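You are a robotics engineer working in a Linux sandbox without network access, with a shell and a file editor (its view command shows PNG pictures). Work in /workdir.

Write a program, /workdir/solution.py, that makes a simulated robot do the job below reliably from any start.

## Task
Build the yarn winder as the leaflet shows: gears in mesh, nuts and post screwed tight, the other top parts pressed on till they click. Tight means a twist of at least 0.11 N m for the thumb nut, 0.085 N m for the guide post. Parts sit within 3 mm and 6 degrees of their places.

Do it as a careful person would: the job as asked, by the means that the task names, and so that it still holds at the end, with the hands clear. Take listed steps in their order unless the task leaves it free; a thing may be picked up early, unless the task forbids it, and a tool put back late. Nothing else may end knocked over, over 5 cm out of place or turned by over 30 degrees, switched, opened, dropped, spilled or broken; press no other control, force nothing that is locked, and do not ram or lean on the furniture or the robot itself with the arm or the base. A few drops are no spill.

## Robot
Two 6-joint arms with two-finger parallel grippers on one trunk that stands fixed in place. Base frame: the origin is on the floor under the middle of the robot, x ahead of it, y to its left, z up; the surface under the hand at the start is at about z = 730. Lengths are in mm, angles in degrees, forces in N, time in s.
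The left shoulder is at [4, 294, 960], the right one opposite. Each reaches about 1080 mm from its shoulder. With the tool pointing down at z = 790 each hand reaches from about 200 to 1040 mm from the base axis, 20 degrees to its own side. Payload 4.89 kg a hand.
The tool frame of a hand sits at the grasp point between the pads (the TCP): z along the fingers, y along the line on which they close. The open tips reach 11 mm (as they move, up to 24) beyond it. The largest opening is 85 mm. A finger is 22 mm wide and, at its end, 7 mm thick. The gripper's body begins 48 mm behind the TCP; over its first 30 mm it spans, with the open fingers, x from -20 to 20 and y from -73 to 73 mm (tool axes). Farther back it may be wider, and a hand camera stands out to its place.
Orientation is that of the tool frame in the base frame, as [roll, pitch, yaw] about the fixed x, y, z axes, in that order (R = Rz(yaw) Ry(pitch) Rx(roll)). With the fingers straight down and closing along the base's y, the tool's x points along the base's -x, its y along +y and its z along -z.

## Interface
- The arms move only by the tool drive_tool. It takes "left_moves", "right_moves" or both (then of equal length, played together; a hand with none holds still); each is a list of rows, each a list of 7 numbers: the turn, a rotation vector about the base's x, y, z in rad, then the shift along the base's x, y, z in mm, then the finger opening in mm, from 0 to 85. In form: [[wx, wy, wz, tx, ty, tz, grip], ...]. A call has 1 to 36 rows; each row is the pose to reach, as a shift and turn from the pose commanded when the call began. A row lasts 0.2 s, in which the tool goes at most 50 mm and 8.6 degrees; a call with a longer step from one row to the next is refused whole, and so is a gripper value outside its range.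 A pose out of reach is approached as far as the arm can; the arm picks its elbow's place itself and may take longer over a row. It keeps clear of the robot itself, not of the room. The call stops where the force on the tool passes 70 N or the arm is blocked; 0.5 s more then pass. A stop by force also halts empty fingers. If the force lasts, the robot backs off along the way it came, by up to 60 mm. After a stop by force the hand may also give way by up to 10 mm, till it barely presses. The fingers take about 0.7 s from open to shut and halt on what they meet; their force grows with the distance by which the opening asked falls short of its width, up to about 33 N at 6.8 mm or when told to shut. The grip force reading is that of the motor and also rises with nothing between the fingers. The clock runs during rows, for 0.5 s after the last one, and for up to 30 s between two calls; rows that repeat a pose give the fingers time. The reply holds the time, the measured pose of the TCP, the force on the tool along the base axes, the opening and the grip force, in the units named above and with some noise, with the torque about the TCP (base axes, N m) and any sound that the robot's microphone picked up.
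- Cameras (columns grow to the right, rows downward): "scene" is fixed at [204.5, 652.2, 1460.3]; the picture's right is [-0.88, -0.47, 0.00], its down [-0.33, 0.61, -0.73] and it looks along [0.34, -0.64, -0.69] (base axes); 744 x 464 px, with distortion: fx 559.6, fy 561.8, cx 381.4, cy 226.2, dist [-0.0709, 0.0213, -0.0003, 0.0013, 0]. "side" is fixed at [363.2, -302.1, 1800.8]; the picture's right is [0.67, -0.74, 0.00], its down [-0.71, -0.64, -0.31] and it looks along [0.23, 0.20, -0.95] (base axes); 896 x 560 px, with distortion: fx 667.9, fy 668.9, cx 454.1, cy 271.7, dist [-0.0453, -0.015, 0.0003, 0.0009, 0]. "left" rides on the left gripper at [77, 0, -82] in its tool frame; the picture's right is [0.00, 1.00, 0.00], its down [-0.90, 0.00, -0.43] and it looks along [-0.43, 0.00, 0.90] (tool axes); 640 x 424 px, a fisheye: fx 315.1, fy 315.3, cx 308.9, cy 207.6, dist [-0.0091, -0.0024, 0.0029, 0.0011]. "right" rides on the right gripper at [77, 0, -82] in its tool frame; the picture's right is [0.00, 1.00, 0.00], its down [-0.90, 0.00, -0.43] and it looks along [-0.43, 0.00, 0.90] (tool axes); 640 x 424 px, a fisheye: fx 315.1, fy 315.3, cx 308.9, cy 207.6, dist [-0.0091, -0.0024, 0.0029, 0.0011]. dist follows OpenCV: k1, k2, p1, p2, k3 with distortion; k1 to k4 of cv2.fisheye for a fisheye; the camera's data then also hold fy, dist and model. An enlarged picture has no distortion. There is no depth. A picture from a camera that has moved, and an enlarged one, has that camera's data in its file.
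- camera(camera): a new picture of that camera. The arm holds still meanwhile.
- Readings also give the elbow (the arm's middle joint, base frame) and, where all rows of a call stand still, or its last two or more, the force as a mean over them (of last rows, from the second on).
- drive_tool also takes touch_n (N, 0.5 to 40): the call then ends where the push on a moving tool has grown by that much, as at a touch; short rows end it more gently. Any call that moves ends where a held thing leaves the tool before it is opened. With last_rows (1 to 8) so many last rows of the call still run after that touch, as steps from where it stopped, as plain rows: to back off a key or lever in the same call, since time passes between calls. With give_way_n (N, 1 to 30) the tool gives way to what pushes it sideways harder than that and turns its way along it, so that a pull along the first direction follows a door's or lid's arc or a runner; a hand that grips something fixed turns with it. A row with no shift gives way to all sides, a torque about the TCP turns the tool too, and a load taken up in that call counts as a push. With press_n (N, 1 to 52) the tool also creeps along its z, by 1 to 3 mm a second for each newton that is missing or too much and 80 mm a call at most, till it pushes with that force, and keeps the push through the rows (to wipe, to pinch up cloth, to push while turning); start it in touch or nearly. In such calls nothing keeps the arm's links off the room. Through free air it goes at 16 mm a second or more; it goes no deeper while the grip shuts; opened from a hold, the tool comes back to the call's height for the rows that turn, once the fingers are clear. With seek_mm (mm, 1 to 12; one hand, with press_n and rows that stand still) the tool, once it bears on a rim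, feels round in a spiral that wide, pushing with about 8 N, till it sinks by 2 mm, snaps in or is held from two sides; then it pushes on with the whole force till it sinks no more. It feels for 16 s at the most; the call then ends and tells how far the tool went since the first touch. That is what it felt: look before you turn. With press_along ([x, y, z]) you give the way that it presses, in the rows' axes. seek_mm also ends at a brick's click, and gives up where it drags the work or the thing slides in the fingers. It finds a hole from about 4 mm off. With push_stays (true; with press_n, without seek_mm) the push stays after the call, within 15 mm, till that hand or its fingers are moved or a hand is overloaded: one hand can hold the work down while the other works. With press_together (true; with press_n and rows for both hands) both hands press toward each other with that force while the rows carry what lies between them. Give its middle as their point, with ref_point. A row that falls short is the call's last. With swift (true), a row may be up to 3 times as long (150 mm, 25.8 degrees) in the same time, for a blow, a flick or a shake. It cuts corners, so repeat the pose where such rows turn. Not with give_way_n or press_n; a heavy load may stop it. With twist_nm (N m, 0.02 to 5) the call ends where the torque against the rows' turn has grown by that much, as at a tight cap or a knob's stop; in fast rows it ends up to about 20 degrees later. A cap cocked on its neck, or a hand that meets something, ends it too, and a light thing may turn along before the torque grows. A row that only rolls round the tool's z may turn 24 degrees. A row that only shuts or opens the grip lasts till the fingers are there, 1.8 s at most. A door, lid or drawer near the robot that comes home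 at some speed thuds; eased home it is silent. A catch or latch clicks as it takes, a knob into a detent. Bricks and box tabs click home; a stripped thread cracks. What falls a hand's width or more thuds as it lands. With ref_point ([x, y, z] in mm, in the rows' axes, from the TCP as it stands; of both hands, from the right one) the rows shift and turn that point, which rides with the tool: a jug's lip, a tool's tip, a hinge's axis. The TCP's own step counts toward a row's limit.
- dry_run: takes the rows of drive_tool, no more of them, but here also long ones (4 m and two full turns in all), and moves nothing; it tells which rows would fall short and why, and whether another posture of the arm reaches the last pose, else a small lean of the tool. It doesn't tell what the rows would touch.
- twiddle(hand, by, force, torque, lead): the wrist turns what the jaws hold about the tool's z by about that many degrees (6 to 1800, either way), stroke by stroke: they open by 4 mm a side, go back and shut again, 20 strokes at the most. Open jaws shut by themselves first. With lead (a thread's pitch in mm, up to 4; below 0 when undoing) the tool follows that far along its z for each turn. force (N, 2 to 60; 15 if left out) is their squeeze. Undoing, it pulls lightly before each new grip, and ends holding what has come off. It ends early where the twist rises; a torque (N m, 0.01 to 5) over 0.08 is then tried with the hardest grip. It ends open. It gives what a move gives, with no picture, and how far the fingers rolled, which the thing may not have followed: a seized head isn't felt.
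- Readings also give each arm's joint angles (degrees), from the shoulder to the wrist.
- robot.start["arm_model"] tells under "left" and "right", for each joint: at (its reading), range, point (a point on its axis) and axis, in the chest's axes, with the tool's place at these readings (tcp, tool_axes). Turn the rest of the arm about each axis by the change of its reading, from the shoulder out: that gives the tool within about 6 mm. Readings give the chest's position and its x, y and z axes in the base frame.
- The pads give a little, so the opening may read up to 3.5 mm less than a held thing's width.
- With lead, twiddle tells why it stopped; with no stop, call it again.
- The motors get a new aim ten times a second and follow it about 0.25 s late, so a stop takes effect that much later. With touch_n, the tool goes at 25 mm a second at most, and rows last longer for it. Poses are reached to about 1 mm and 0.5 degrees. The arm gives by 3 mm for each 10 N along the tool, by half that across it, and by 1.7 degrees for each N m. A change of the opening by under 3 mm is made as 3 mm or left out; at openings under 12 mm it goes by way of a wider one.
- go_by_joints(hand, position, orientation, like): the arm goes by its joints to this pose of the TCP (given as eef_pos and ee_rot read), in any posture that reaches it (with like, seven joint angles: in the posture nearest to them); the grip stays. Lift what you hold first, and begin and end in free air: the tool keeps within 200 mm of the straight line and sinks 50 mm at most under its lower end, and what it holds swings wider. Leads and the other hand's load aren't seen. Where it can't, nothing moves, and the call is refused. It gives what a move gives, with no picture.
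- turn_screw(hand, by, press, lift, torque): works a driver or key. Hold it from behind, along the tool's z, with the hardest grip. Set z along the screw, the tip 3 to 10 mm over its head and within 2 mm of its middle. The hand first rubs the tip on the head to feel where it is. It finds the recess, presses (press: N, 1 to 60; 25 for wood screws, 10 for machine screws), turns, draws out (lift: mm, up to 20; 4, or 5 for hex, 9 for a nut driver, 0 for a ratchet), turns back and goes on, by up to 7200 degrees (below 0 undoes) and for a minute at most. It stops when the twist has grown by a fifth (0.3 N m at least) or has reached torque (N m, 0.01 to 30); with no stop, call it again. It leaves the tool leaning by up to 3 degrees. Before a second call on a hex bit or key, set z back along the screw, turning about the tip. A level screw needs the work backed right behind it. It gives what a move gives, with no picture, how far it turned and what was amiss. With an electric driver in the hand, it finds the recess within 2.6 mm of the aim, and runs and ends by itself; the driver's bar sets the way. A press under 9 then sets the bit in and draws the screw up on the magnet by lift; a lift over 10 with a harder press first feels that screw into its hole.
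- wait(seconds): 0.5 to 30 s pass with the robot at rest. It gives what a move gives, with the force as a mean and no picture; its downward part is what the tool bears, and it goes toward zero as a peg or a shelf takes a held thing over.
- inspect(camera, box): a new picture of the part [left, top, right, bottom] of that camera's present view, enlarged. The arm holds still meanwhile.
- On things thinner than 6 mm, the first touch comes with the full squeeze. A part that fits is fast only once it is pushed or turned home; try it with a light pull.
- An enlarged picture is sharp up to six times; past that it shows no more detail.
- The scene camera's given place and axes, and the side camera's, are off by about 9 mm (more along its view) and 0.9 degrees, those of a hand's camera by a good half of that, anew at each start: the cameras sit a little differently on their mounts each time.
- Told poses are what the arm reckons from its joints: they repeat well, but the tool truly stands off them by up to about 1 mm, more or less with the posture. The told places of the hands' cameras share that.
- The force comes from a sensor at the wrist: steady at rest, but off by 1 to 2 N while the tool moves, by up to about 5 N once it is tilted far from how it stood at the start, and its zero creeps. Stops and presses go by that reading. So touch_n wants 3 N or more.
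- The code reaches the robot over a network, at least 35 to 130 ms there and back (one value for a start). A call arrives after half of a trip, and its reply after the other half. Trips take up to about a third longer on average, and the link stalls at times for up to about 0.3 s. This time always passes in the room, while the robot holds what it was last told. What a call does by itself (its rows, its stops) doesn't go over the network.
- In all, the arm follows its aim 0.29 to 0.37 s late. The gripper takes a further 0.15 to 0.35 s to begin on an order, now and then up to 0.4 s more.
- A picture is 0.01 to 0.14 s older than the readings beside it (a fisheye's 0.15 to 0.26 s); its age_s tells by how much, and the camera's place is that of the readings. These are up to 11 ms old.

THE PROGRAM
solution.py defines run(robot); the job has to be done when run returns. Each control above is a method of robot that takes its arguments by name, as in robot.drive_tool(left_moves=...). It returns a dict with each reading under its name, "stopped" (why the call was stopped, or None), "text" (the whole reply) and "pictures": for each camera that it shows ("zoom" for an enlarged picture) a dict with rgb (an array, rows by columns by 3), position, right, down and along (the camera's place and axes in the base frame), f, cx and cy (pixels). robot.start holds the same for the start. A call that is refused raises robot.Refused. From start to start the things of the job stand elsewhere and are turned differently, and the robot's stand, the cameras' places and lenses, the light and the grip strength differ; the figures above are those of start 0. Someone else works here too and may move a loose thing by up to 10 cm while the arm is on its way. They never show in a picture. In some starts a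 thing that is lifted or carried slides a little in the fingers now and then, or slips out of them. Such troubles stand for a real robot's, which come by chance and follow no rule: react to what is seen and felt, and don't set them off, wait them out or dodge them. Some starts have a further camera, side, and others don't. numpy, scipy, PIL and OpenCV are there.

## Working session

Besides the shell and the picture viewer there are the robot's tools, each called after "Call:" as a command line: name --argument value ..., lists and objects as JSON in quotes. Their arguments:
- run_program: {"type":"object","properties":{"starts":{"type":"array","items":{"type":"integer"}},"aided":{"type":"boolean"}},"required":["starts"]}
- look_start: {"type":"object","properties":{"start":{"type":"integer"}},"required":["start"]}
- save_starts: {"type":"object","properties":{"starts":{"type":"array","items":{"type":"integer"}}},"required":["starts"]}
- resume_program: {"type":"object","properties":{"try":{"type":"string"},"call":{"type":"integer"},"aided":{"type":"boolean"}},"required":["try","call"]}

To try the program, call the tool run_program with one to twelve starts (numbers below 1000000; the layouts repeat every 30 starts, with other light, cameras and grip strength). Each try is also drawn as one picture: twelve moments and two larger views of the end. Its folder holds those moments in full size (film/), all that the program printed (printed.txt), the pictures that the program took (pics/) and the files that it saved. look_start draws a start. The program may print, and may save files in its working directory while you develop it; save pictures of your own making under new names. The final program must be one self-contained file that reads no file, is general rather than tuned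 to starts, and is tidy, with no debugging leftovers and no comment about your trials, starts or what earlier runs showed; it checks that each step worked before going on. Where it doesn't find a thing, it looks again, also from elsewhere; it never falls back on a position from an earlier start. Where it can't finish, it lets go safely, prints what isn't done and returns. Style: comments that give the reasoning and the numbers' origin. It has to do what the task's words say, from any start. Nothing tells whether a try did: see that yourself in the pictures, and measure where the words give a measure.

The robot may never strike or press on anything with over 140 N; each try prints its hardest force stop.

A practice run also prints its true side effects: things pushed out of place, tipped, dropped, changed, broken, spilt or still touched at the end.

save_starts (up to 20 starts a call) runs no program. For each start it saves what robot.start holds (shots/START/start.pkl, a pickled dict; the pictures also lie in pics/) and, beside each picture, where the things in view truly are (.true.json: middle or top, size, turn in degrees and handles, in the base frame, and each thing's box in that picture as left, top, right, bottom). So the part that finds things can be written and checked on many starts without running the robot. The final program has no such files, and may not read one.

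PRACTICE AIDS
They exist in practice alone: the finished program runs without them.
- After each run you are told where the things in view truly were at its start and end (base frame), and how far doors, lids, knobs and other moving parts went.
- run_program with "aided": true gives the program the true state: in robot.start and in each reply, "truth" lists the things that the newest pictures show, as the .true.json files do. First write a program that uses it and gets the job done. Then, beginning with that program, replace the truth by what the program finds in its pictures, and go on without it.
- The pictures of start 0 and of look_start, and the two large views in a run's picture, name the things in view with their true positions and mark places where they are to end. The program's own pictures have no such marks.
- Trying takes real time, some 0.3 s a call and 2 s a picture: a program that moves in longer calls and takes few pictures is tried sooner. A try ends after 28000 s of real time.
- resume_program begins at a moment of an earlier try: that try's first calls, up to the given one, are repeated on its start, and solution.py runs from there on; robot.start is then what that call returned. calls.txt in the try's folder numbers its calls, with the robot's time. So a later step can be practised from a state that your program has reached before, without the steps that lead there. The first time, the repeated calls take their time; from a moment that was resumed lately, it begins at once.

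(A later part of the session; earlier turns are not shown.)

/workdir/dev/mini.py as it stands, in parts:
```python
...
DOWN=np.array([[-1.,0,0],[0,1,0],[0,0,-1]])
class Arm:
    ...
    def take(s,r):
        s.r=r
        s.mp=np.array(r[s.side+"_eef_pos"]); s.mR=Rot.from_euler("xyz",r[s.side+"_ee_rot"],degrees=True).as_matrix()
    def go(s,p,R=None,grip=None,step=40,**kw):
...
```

View /tmp/l0.png

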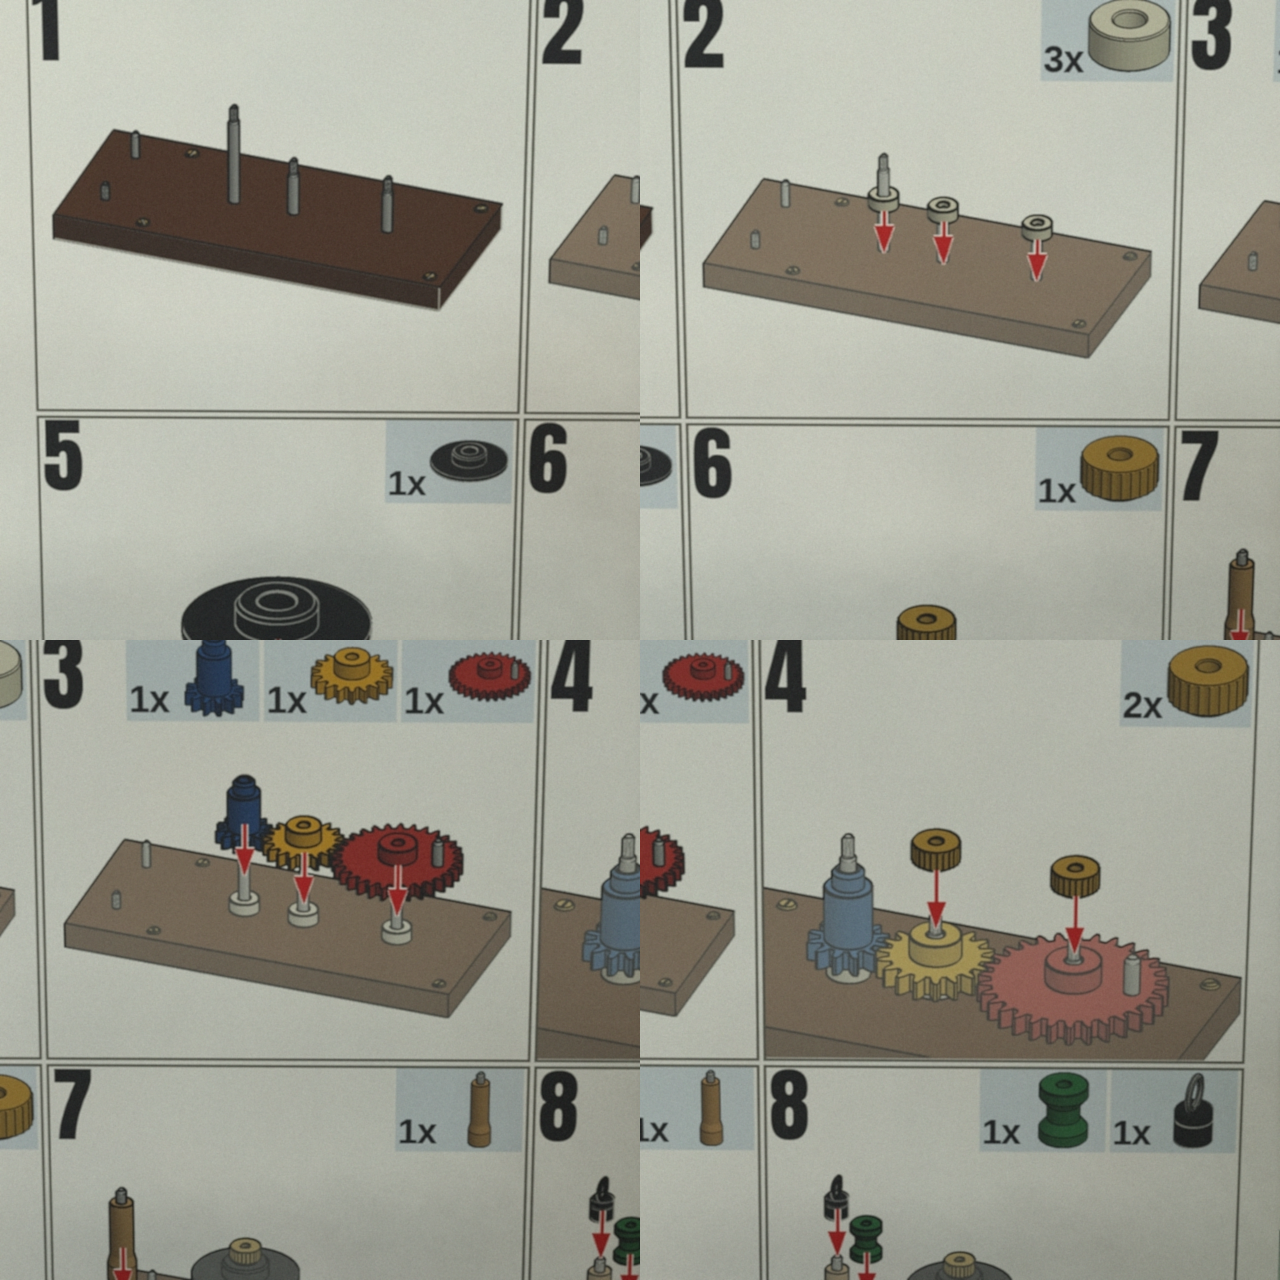

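View /tmp/l2.png

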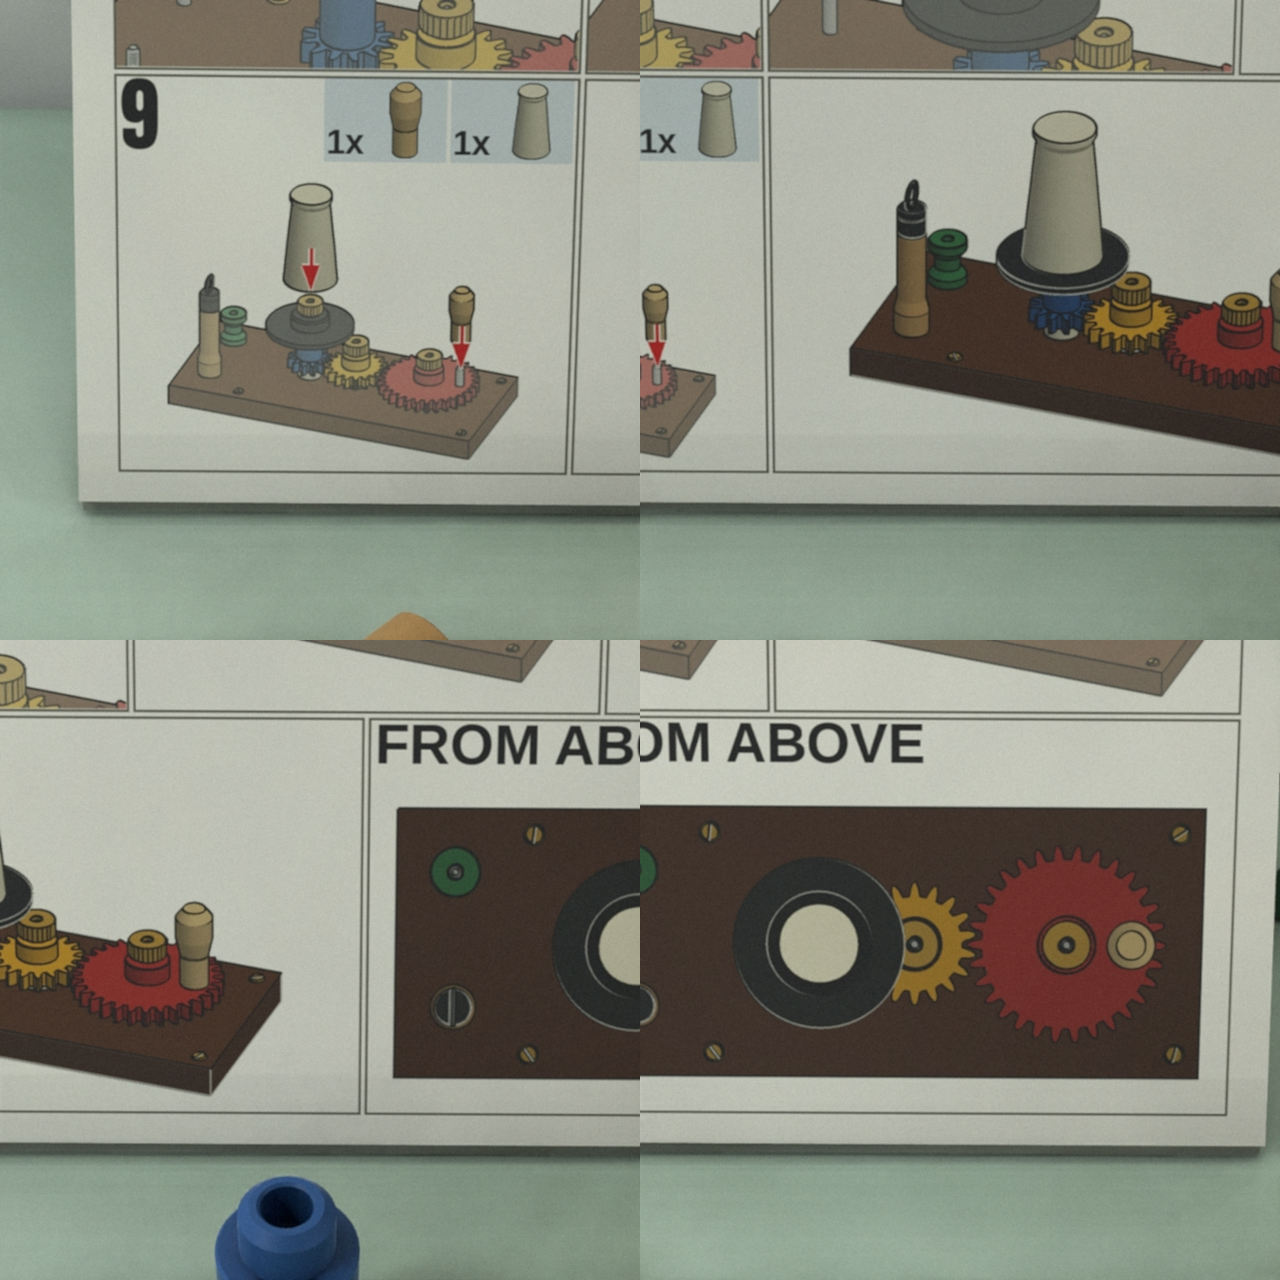

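View /tmp/l1.png

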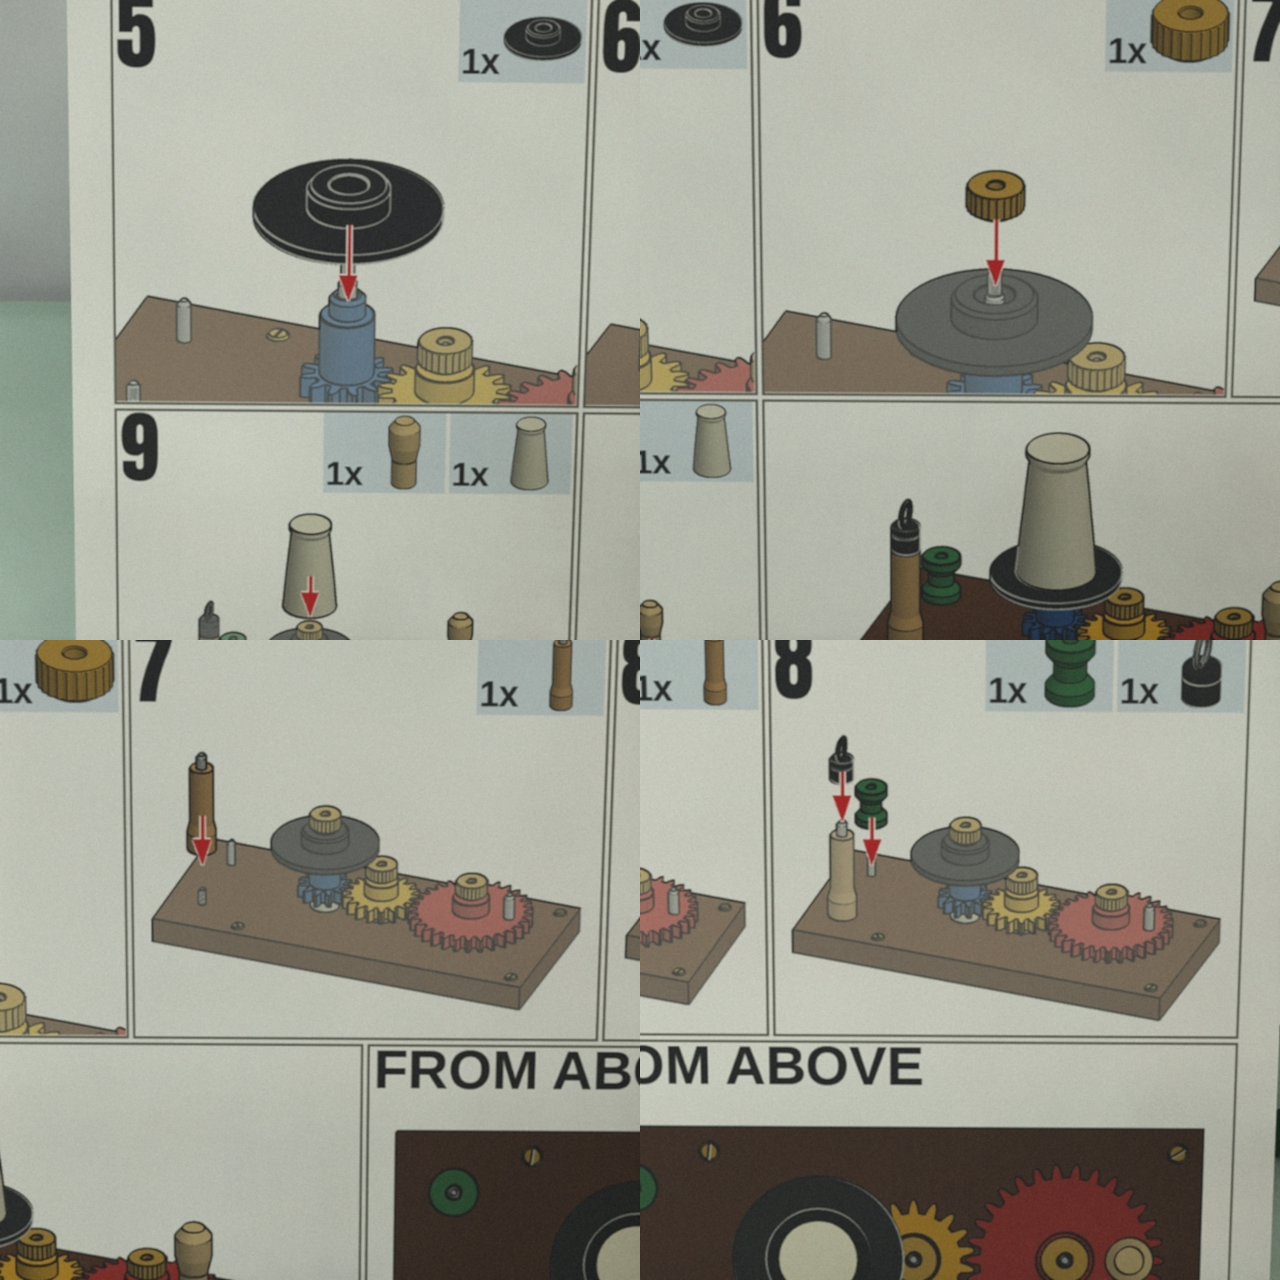

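```bash
cd /workdir; python3 -c "
import json,glob,pickle
from PIL import Image
W=Image.new('RGB',(4*496,5*310))
for s in range(20):
    d=pickle.load(open(f'shots/{s}/start.pkl','rb'))
    W.paste(Image.fromarray(d['pictures']['scene']['rgb']).resize((496,310)),((s%4)*496,(s//4)*310))
    print(s,list(d['pictures']),d['left_eef_pos'],d['right_eef_pos'],d['chest position'],d['pictures']['scene']['position'],d['pictures']['scene']['rgb'].shape,d['pictures']['left']['rgb'].shape,d['pictures']['left']['f'])
W.save('/tmp/a.png')
"
```

```text
0 ['scene', 'right', 'left', 'side'] [558.1, 52.4, 1044.4] [429.5, -359.6, 1076.7] [-0.1, 0.1, 960.1] [ 204.5  652.2 1460.3] (464, 744, 3) (424, 640, 3) 315.1
1 ['scene', 'right', 'left', 'side'] [540.5, 150.9, 1055.1] [511.4, -384.1, 1092.5] [0.1, 0.1, 960.1] [ -60.1  888.3 1609.9] (464, 744, 3) (424, 640, 3) 315.1
2 ['scene', 'right', 'left', 'side'] [557.9, 53.3, 1094.9] [444.4, -342.2, 1093.2] [-0.0, 0.0, 960.1] [ 358.7  627.8 1532.5] (464, 744, 3) (424, 640, 3) 315.1
3 ['scene', 'right', 'left', 'side'] [559.4, 27.9, 1074.5] [629.6, -437.1, 1107.1] [-0.1, -0.1, 959.9] [ 408.   576.3 1501.8] (464, 744, 3) (424, 640, 3) 315.1
4 ['scene', 'right', 'left', 'side'] [474.2, 19.0, 1108.2] [372.3, -419.3, 1110.0] [-0.1, -0.0, 960.0] [ 272.   575.4 1530.4] (464, 744, 3) (424, 640, 3) 315.1
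5 ['scene', 'right', 'left', 'side'] [647.4, 213.1, 1063.7] [671.5, -407.4, 1023.6] [0.1, 0.0, 960.0] [ 171.2 1027.9 1644.7] (464, 744, 3) (424, 640, 3) 315.1
6 ['scene', 'right', 'left', 'side'] [559.8, 25.2, 1028.4] [527.7, -548.6, 1058.3] [0.2, 0.0, 960.0] [ 976.   455.4 1571.7] (464, 744, 3) (424, 640, 3) 315.1
7 ['scene', 'right', 'left', 'side'] [560.5, 1.3, 1088.5] [541.5, -480.9, 1023.1] [-0.1, 0.2, 959.9] [ 902.6 -555.4 1686. ] (464, 744, 3) (424, 640, 3) 315.1
8 ['scene', 'right', 'left', 'side'] [547.4, 121.5, 1073.3] [547.2, -351.6, 1043.7] [-0.1, 0.0, 960.2] [ 949.1  911.2 1794.4] (464, 744, 3) (424, 640, 3) 315.1
9 ['scene', 'right', 'left', 'side'] [602.1, 112.6, 1021.2] [503.7, -369.5, 1075.4] [-0.1, -0.0, 960.2] [ 396.4  772.2 1393.4] (464, 744, 3) (424, 640, 3) 315.1
10 ['scene', 'right', 'left', 'side'] [560.1, 19.8, 1046.5] [568.5, -506.4, 1096.8] [-0.1, -0.1, 960.0] [ 360.7  684.9 1437.1] (464, 744, 3) (424, 640, 3) 315.1
11 ['scene', 'right', 'left', 'side'] [643.5, 64.6, 1011.5] [448.1, -336.6, 1077.2] [-0.1, 0.1, 959.8] [ 990.5  622.9 1553.8] (464, 744, 3) (424, 640, 3) 315.1
12 ['scene', 'right', 'left', 'side'] [537.7, 157.7, 1085.1] [612.3, -257.4, 1030.7] [0.1, 0.1, 959.8] [ 413.5  731.3 1545.9] (464, 744, 3) (424, 640, 3) 315.1
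13 ['scene', 'right', 'left', 'side'] [558.2, 45.5, 1046.7] [474.9, -393.0, 1078.6] [-0.1, -0.0, 960.0] [ 770.8  593.8 1489.2] (464, 744, 3) (424, 640, 3) 315.1
14 ['scene', 'right', 'left', 'side'] [553.7, 90.9, 1044.6] [439.3, -348.8, 1047.6] [0.0, 0.2, 960.1] [  97.   606.8 1425.8] (464, 744, 3) (424, 640, 3) 315.1
15 ['scene', 'right', 'left', 'side'] [601.9, 77.0, 1009.7] [514.8, -378.8, 1041.5] [-0.0, 0.0, 960.0] [1013.9  671.4 1939.6] (464, 744, 3) (424, 640, 3) 315.1
16 ['scene', 'right', 'left', 'side'] [474.0, 13.4, 1119.1] [601.4, -494.1, 1040.2] [0.1, -0.1, 959.9] [ 402.4  672.9 1498. ] (464, 744, 3) (424, 640, 3) 315.1
17 ['scene', 'right', 'left', 'side'] [541.3, 145.5, 1052.4] [530.1, -330.5, 1118.4] [-0.1, -0.0, 959.9] [ 865.2  557.4 1459.9] (464, 744, 3) (424, 640, 3) 315.1
18 ['scene', 'right', 'left', 'side'] [559.5, 36.5, 1032.6] [634.7, -456.6, 1021.4] [-0.1, 0.1, 960.0] [ 896.7  854.5 1754.6] (464, 744, 3) (424, 640, 3) 315.1
19 ['scene', 'right', 'left', 'side'] [592.5, 143.1, 1101.6] [525.1, -442.0, 1088.6] [-0.1, -0.1, 960.0] [ 110.7 -461.4 1650.9] (464, 744, 3) (424, 640, 3) 315.1
```

View /tmp/a.png

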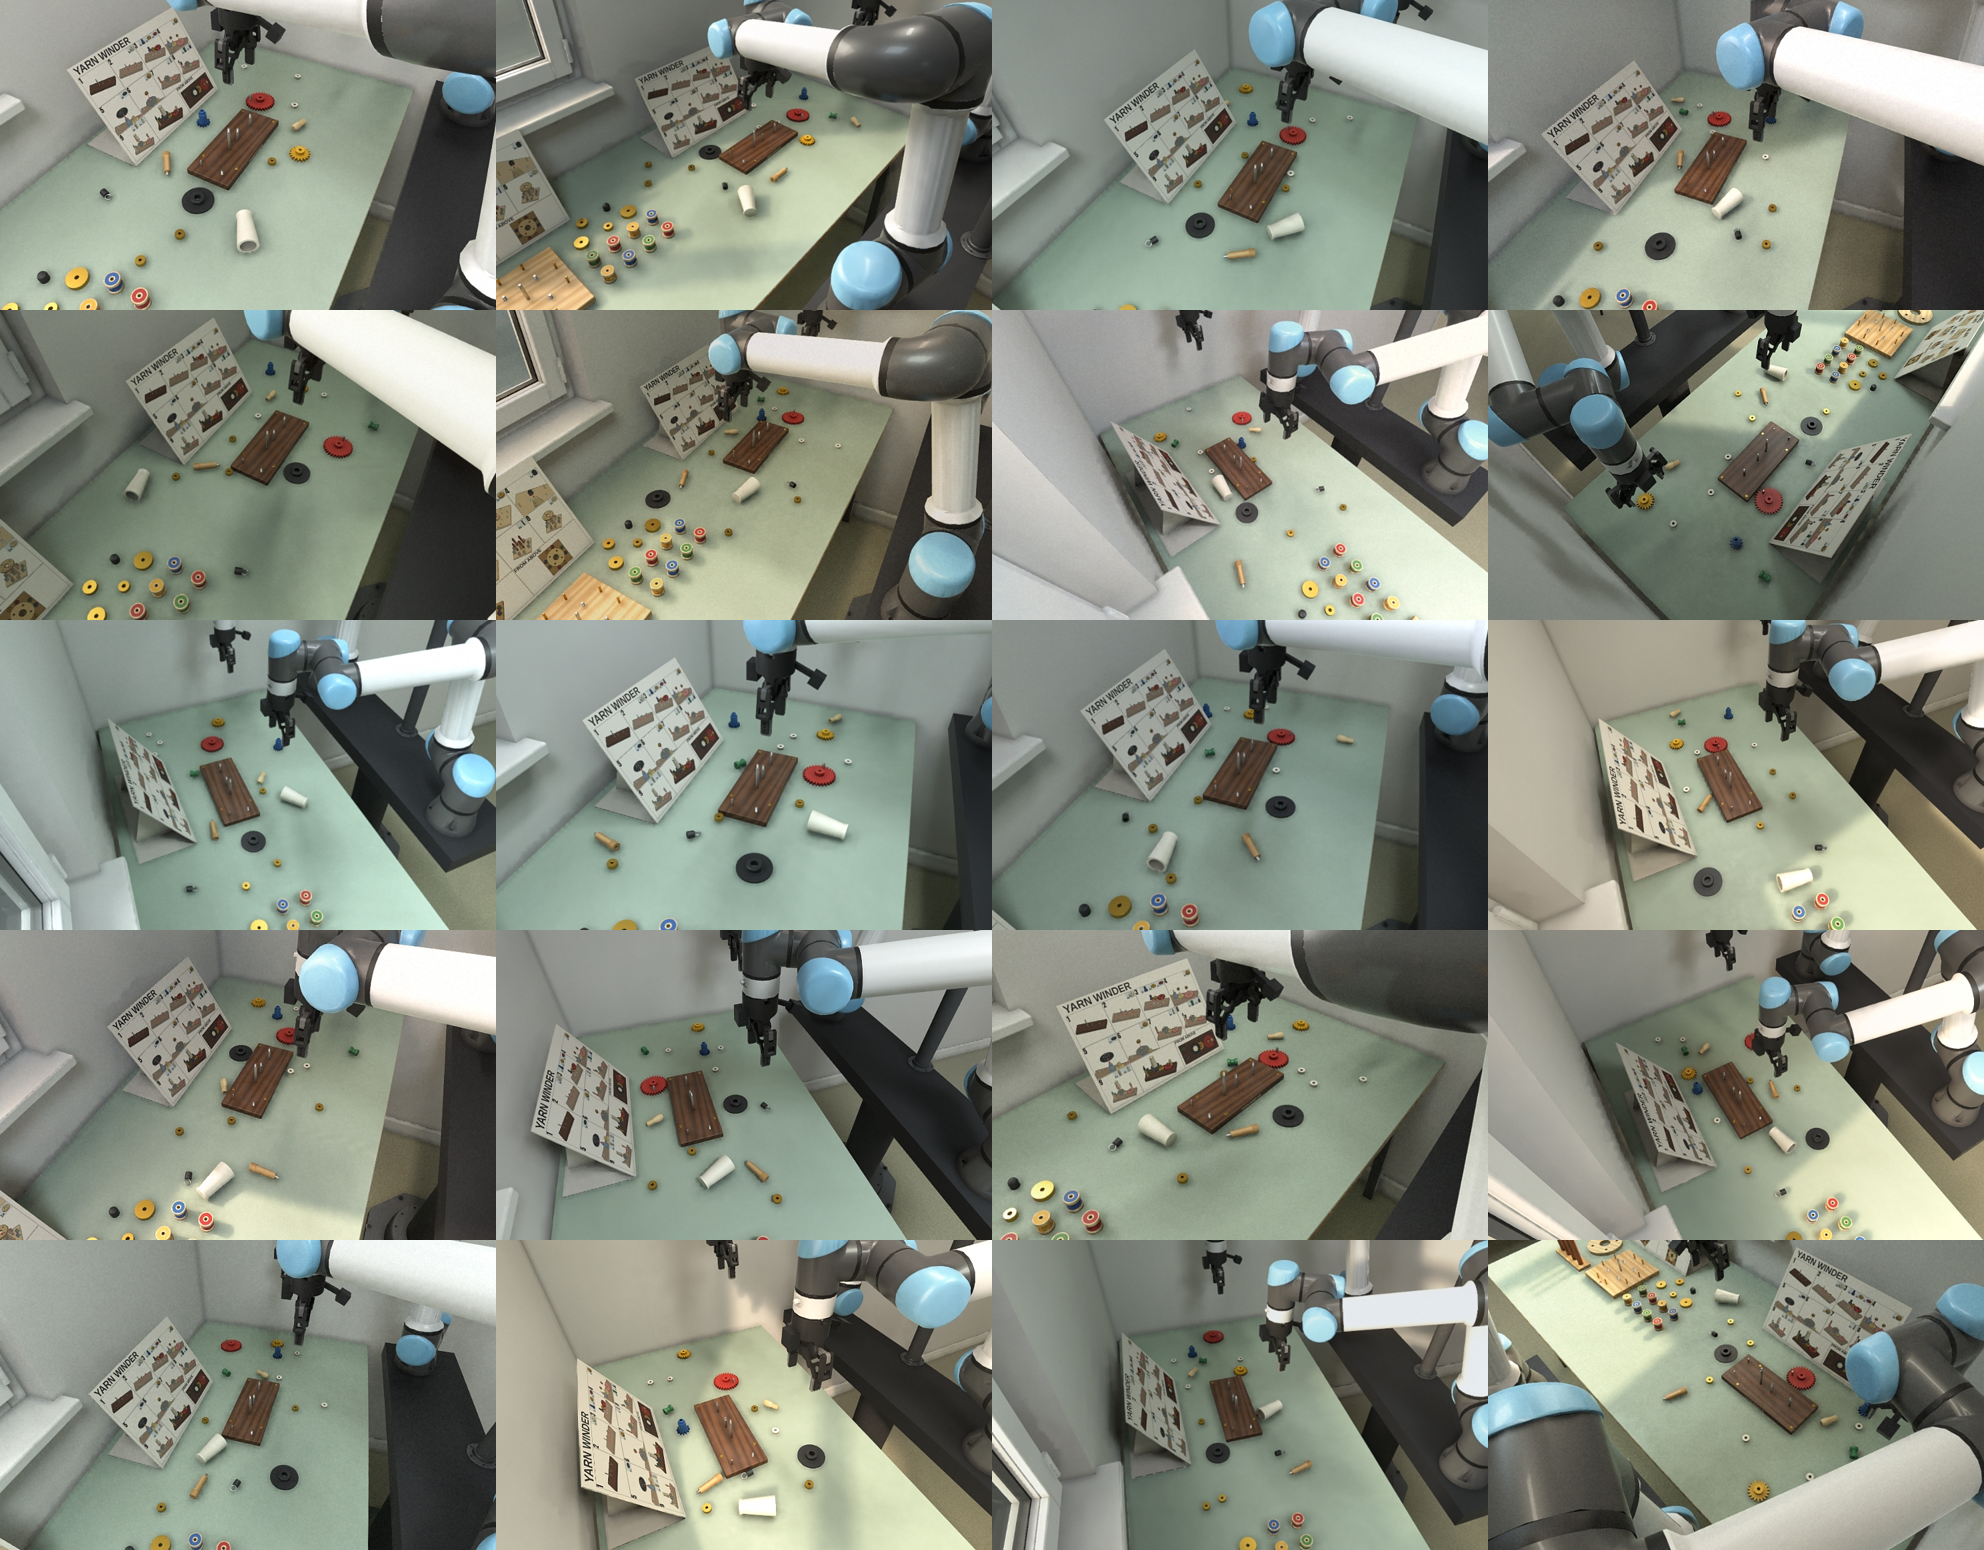

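```bash
cd /workdir; cat > dev/stats.py <<'E'
import json,glob,pickle,numpy as np,collections
def truth(s):
    T={}
    for f in glob.glob(f'/workdir/shots/{s}/pics/*.true.json'):
        for t in json.load(open(f))['things']:
            T[(t['name'],tuple(t['centre']))]=t
    return list(T.values())
if __name__=="__main__":
    D=collections.defaultdict(list)
    for s in range(20):
        for t in truth(s): D[t['name']].append((s,t))
    for n,v in D.items():
        c=np.array([t['centre'] for s,t in v])
        print(n,len(v),c.min(0),c.max(0),set(tuple(t['size']) for s,t in v),collections.Counter(t['tilt'] for s,t in v), set(k for s,t in v for k in t)-{'name','centre','size','yaw','tilt','foot_top_z','box'})
    for n in ['yarn winder leaflet','crank handle','winding cone','tension spool','guide post','guide eye']:
        print(n,' '.join(f"{s}:({t['centre'][0]:.0f},{t['centre'][1]:.0f},{t['yaw']:.0f})" for s,t in D[n]))
E
python3 dev/stats.py
```

```text
gear spacer 60 [ 378. -565.  735.] [969.  37. 735.] {(22.0, 21.0, 10.0)} Counter({0: 60}) set()
large gear 20 [ 429. -519.  745.] [ 856. -108.  745.] {(95.0, 95.0, 30.0)} Counter({0: 20}) set()
middle gear 20 [ 365. -572.  741.] [937. -79. 741.] {(59.0, 58.0, 22.0)} Counter({0: 20}) set()
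small gear 20 [ 404. -481.  755.] [921. -67. 755.] {(41.0, 41.0, 50.0)} Counter({0: 20}) set()
thumb nut 60 [ 374. -113.  736.] [932. 397. 736.] {(24.0, 23.0, 13.0)} Counter({0: 60}) set()
crank handle 20 [ 398. -490.  741.] [1071.   57.  741.] {(23.0, 23.0, 54.0)} Counter({86: 20}) set()
yarn platter 20 [ 459. -114.  738.] [958. 343. 738.] {(82.0, 82.0, 16.0)} Counter({0: 20}) set()
winding cone 20 [424. -57. 752.] [878. 385. 752.] {(50.0, 50.0, 90.0)} Counter({94: 20}) set()
tension spool 20 [ 359. -466.  741.] [1006.  -85.  741.] {(24.0, 23.0, 30.0)} Counter({90: 20}) set()
guide post 20 [404. -98. 740.] [941. 316. 740.] {(22.0, 22.0, 81.0)} Counter({92: 20}) set()
guide eye 20 [430. -36. 738.] [901. 383. 738.] {(18.0, 21.0, 36.0)} Counter({98: 20}) set()
yarn winder leaflet 5 [ 909. -152.  863.] [960.  41. 863.] {(420.0, 193.0, 265.0)} Counter({0: 5}) set()
braiding bobbin 5 [605. 367. 748.] [655. 467. 748.] {(34.0, 34.0, 36.0)} Counter({0: 5}) set()
yarn winder leaflet 0:(917,-32,-90) 6:(909,-152,-89) 9:(960,10,-89) 14:(944,41,-92) 15:(934,-37,-93)
crank handle 0:(497,-189,-105) 1:(478,-385,148) 2:(964,-298,62) 3:(1071,-417,17) 4:(743,-340,86) 5:(851,-95,27) 6:(431,-244,-46) 7:(398,-329,71) 8:(536,-28,-129) 9:(548,-470,55) 10:(402,-379,-178) 11:(829,-490,-153) 12:(809,57,118) 13:(846,-92,18) 14:(757,-328,48) 15:(667,-285,26) 16:(633,-266,-30) 17:(491,-67,127) 18:(789,-297,-128) 19:(669,-271,-22)
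winding cone 0:(450,225,-55) 1:(507,234,140) 2:(529,119,47) 3:(659,24,156) 4:(878,226,-70) 5:(630,187,76) 6:(726,-57,0) 7:(424,236,-169) 8:(469,114,128) 9:(461,92,176) 10:(737,239,-82) 11:(738,385,171) 12:(683,369,71) 13:(708,152,25) 14:(698,222,-175) 15:(619,206,-80) 16:(692,147,66) 17:(696,244,-25) 18:(549,-11,-158) 19:(833,338,-59)
tension spool 0:(920,-283,-139) 1:(571,-365,-67) 2:(767,-401,-110) 3:(1006,-350,84) 4:(359,-369,-96) 5:(865,-384,104) 6:(767,-386,125) 7:(870,-418,-86) 8:(762,-144,69) 9:(761,-85,149) 10:(800,-166,126) 11:(820,-415,72) 12:(464,-258,-109) 13:(847,-466,17) 14:(765,-121,138) 15:(738,-312,-8) 16:(779,-236,-124) 17:(819,-194,114) 18:(735,-358,65) 19:(633,-386,124)
guide post 0:(748,134,129) 1:(517,60,-90) 2:(604,241,35) 3:(884,-98,115) 4:(751,59,-141) 5:(849,232,113) 6:(851,237,-10) 7:(466,109,-41) 8:(772,129,-98) 9:(941,316,-14) 10:(545,152,134) 11:(870,29,-140) 12:(581,291,179) 13:(602,172,-65) 14:(551,80,58) 15:(531,12,-106) 16:(682,264,-96) 17:(785,129,14) 18:(532,247,12) 19:(404,134,161)
guide eye 0:(817,295,-145) 1:(622,216,7) 2:(831,315,134) 3:(599,97,-8) 4:(481,294,-108) 5:(520,69,25) 6:(430,157,18) 7:(768,-17,73) 8:(898,312,-144) 9:(756,218,-87) 10:(901,162,-6) 11:(610,332,-152) 12:(754,383,-177) 13:(492,-36,167) 14:(753,313,145) 15:(719,356,39) 16:(586,238,120) 17:(679,143,51) 18:(572,170,-123) 19:(672,247,135)
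```

```bash
cd /workdir
cat > dev/ortho.py <<'E'
import numpy as np,cv2,pickle,sys
sys.path.insert(0,'/workdir/dev')
from stats import truth
def proj(pic,P):
    d=P-pic["position"]; x=d@pic["right"];y=d@pic["down"];z=d@pic["along"];k=pic["dist"]
    if pic.get("model")=="fisheye":
        r=np.hypot(x,y); t=np.arctan2(r,z);  td=t*(1+k[0]*t**2+k[1]*t**4+k[2]*t**6+k[3]*t**8)
        return np.stack([pic["cx"]+pic["f"]*td*x/np.maximum(r,1e-9),pic["cy"]+pic["fy"]*td*y/np.maximum(r,1e-9)],-1)
    x=x/z;y=y/z;r2=x*x+y*y;g=1+k[0]*r2+k[1]*r2*r2; g[r2>1.2]=100
    return np.stack([pic["cx"]+pic["f"]*x*g,pic["cy"]+pic["fy"]*y*g],-1)
if __name__=="__main__":
  out=[]
  for s in map(int,sys.argv[1:]):
    d=pickle.load(open(f'/workdir/shots/{s}/start.pkl','rb'))
    X,Y=np.meshgrid(np.arange(1300,100,-4.),np.arange(800,-900,-4.),indexing='ij')
    P=np.stack([X,Y,X*0+730],-1)
    ims=[]
    for c in('left','right'):
        uv=proj(d['pictures'][c],P).astype(np.float32)
        ims.append(cv2.remap(d['pictures'][c]['rgb'],uv[...,0],uv[...,1],1))
    im=np.where((Y>-150)[...,None],ims[0],ims[1]).copy()
    for x in range(200,1300,200): cv2.line(im,(0,(1300-x)//4),(8,(1300-x)//4),(255,255,0)); cv2.putText(im,str(x),(10,(1300-x)//4+4),0,.35,(255,255,0))
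    for y in range(-800,800,200): cv2.line(im,((800-y)//4,0),((800-y)//4,300),(255,255,0) ) if y==-600 else 0; cv2.putText(im,str(y),((800-y)//4-10,295),0,.35,(255,255,0))
    for t in truth(s): cv2.circle(im,(int((800-t['centre'][1])/4),int((1300-t['centre'][0])/4)),3,(255,0,255),1)
    cv2.putText(im,str(s),(50,20),0,.7,(255,255,255))
    out.append(im)
  W=np.vstack([np.hstack(out[i:i+4]) for i in range(0,len(out),4)])
  cv2.imwrite('/tmp/a.png',W[...,::-1])
E
python3 dev/ortho.py $(seq 0 19)
```

```text
(no output)
```

View /tmp/a.png

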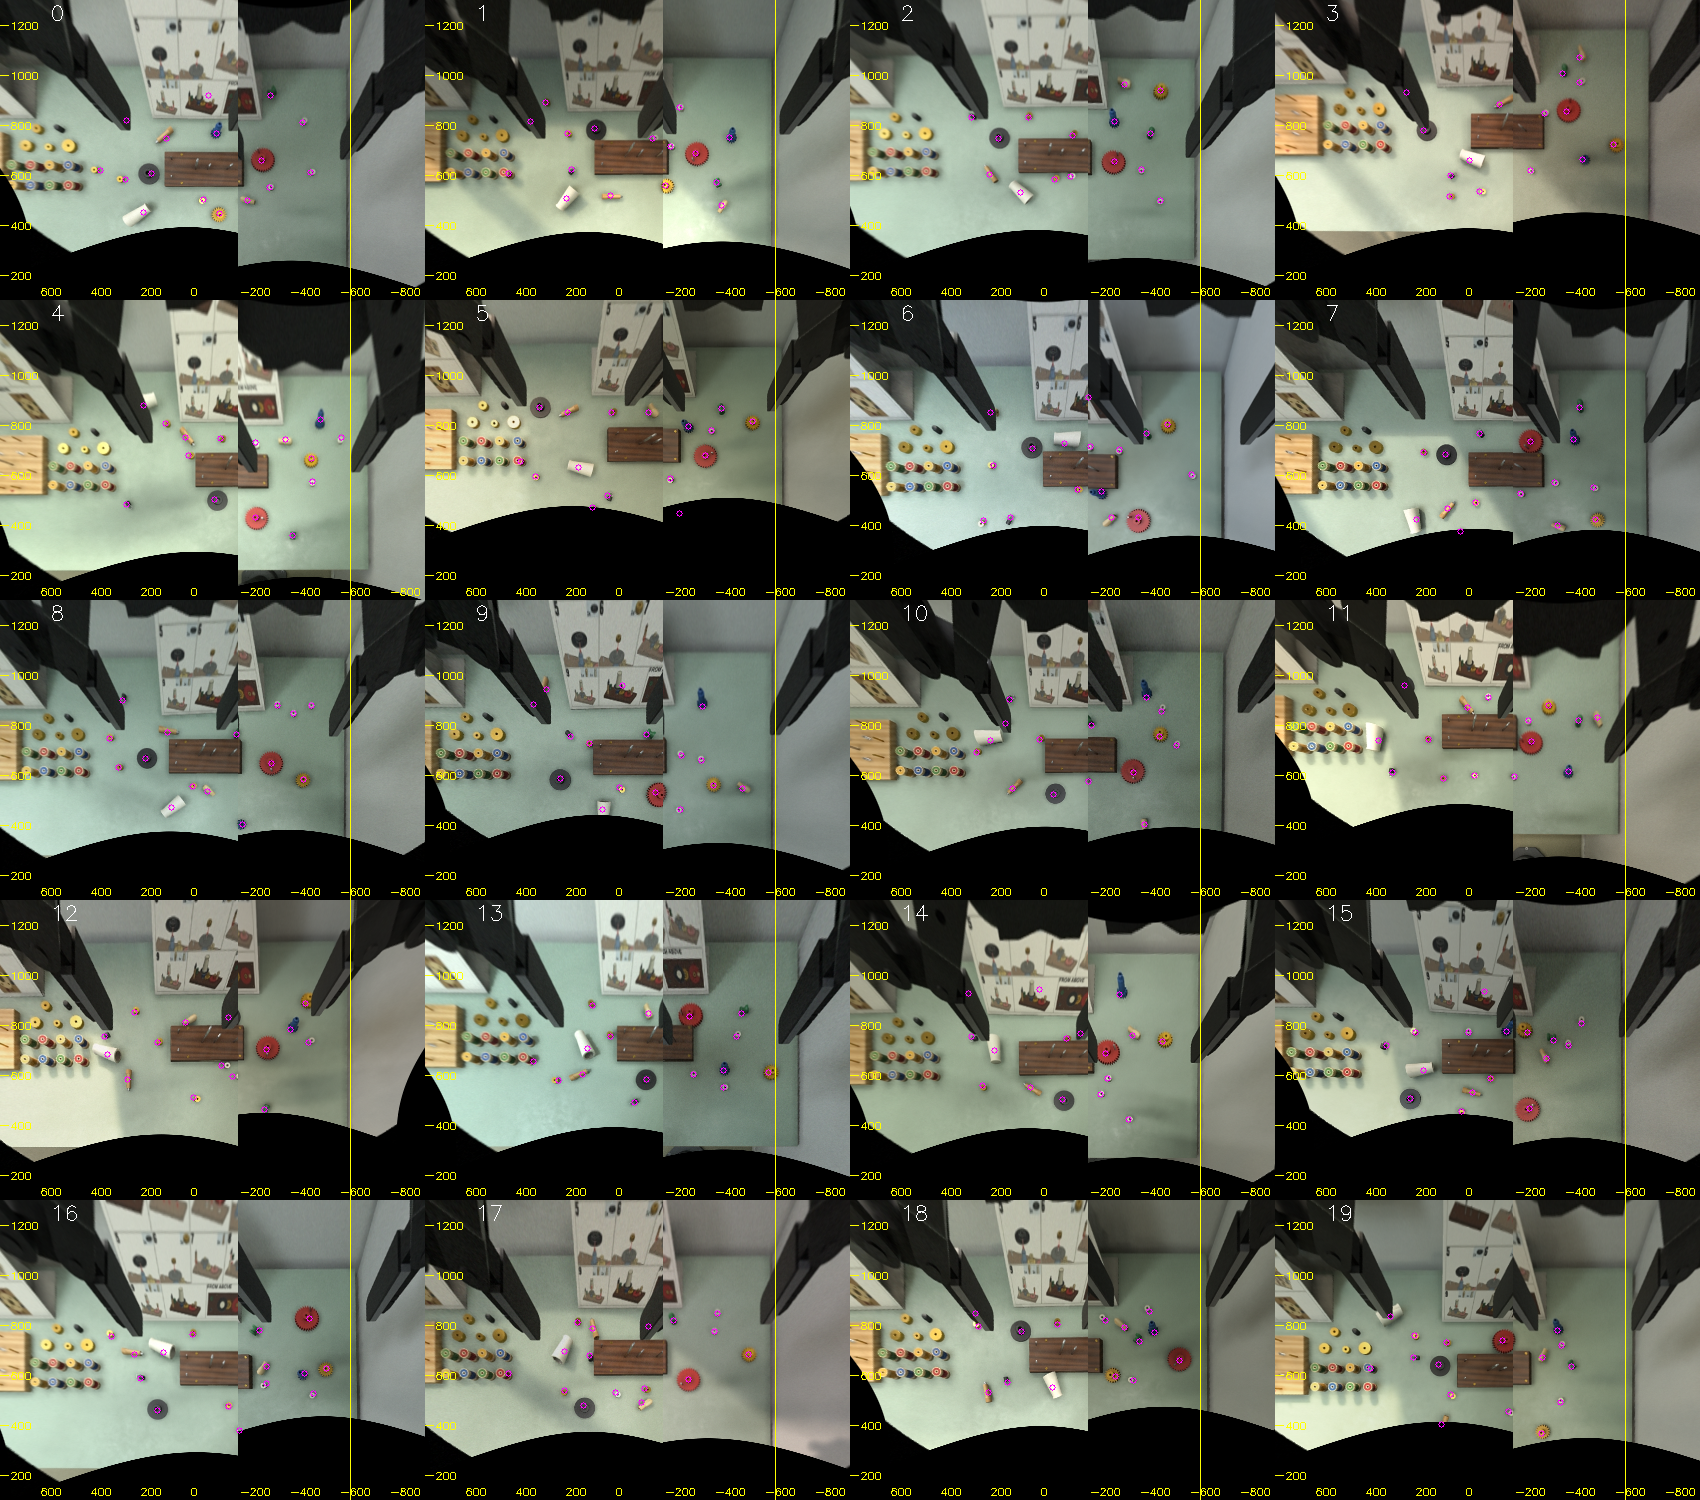

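```bash
cd /workdir; cat dev/mini.py > solution.py; cat >> solution.py <<'E'
def Rz(a): return Rot.from_euler("z",a,degrees=True).as_matrix()
def Ry(a): return Rot.from_euler("y",a,degrees=True).as_matrix()
def Rx(a): return Rot.from_euler("x",a,degrees=True).as_matrix()
CAM=np.array([77,0,-82.]); AL=np.array([-.43,0,.903])
def run(robot):
    L=Arm(robot,"left"); Rr=Arm(robot,"right"); out=[]
    def look(A,t,R,dist,half,name,full=False):
        cam=np.array(t,float)-R@AL*dist
        p=cam-R@CAM
        A.go(p,R); r=robot.wait(seconds=0.5); A.take(r)
        print(name,np.round(p,1),A.mp,np.round(np.degrees(Rot.from_matrix(A.mR@R.T).as_rotvec()),2),r[A.side+"_joint angles"])
        if full: out.append((name+"_full",A.side,robot.camera(camera=A.side)["pictures"][A.side],A.mp,A.mR,r[A.side+"_joint angles"]))
        if half: out.append((name,A.side,robot.inspect(camera=A.side,box=[309-half,207-half,309+half,207+half])["pictures"]["zoom"],A.mp,A.mR,r[A.side+"_joint angles"]))
    b=[622,-25,748]
    for A in (L,Rr):
        for yaw,tilt in [(0,0),(60,0),(120,0),(60,20),(0,20),(-60,0),(-120,0),(-60,20),(0,-15)]:
            look(A,b,Rz(yaw)@Ry(tilt)@DOWN,290,165,f"base_{yaw}_{tilt}",True)
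        if A is L:
            for n,t,yaw,h in [("cone",[450,225,752],35,70),("platter",[606,193,738],0,70),("post",[748,134,740],39,70),("eye",[817,295,738],-55,36),("nut",[583,300,736],0,36)]:
                A.go(A.p+[0,0,60])
                look(A,t,Rz(yaw)@Ry(25.5)@DOWN,230,h,n+"_top")
                look(A,t,Rz(yaw)@Ry(-25)@DOWN,230,h,n+"_side")
            A.go([550,350,1000],DOWN)
    A=Rr
    for n,t,yaw,h in [("handle",[497,-189,741],-15,50),("middle",[447,-79,741],0,50),("spacer",[550,-279,735],0,36),("large",[659,-246,745],0,75),("small",[765,-67,755],0,50),("spool",[920,-283,741],-49,36)]:
        A.go(A.p+[0,0,60])
        look(A,t,Rz(yaw)@Ry(25.5 if n not in("small","spool") else 0)@DOWN,230,h,n+"_top")
        look(A,t,Rz(yaw)@Ry(-25)@DOWN,230,h,n+"_side")
    pickle.dump(out,open("data.pkl","wb"))
E
```

```text
(no output)
```

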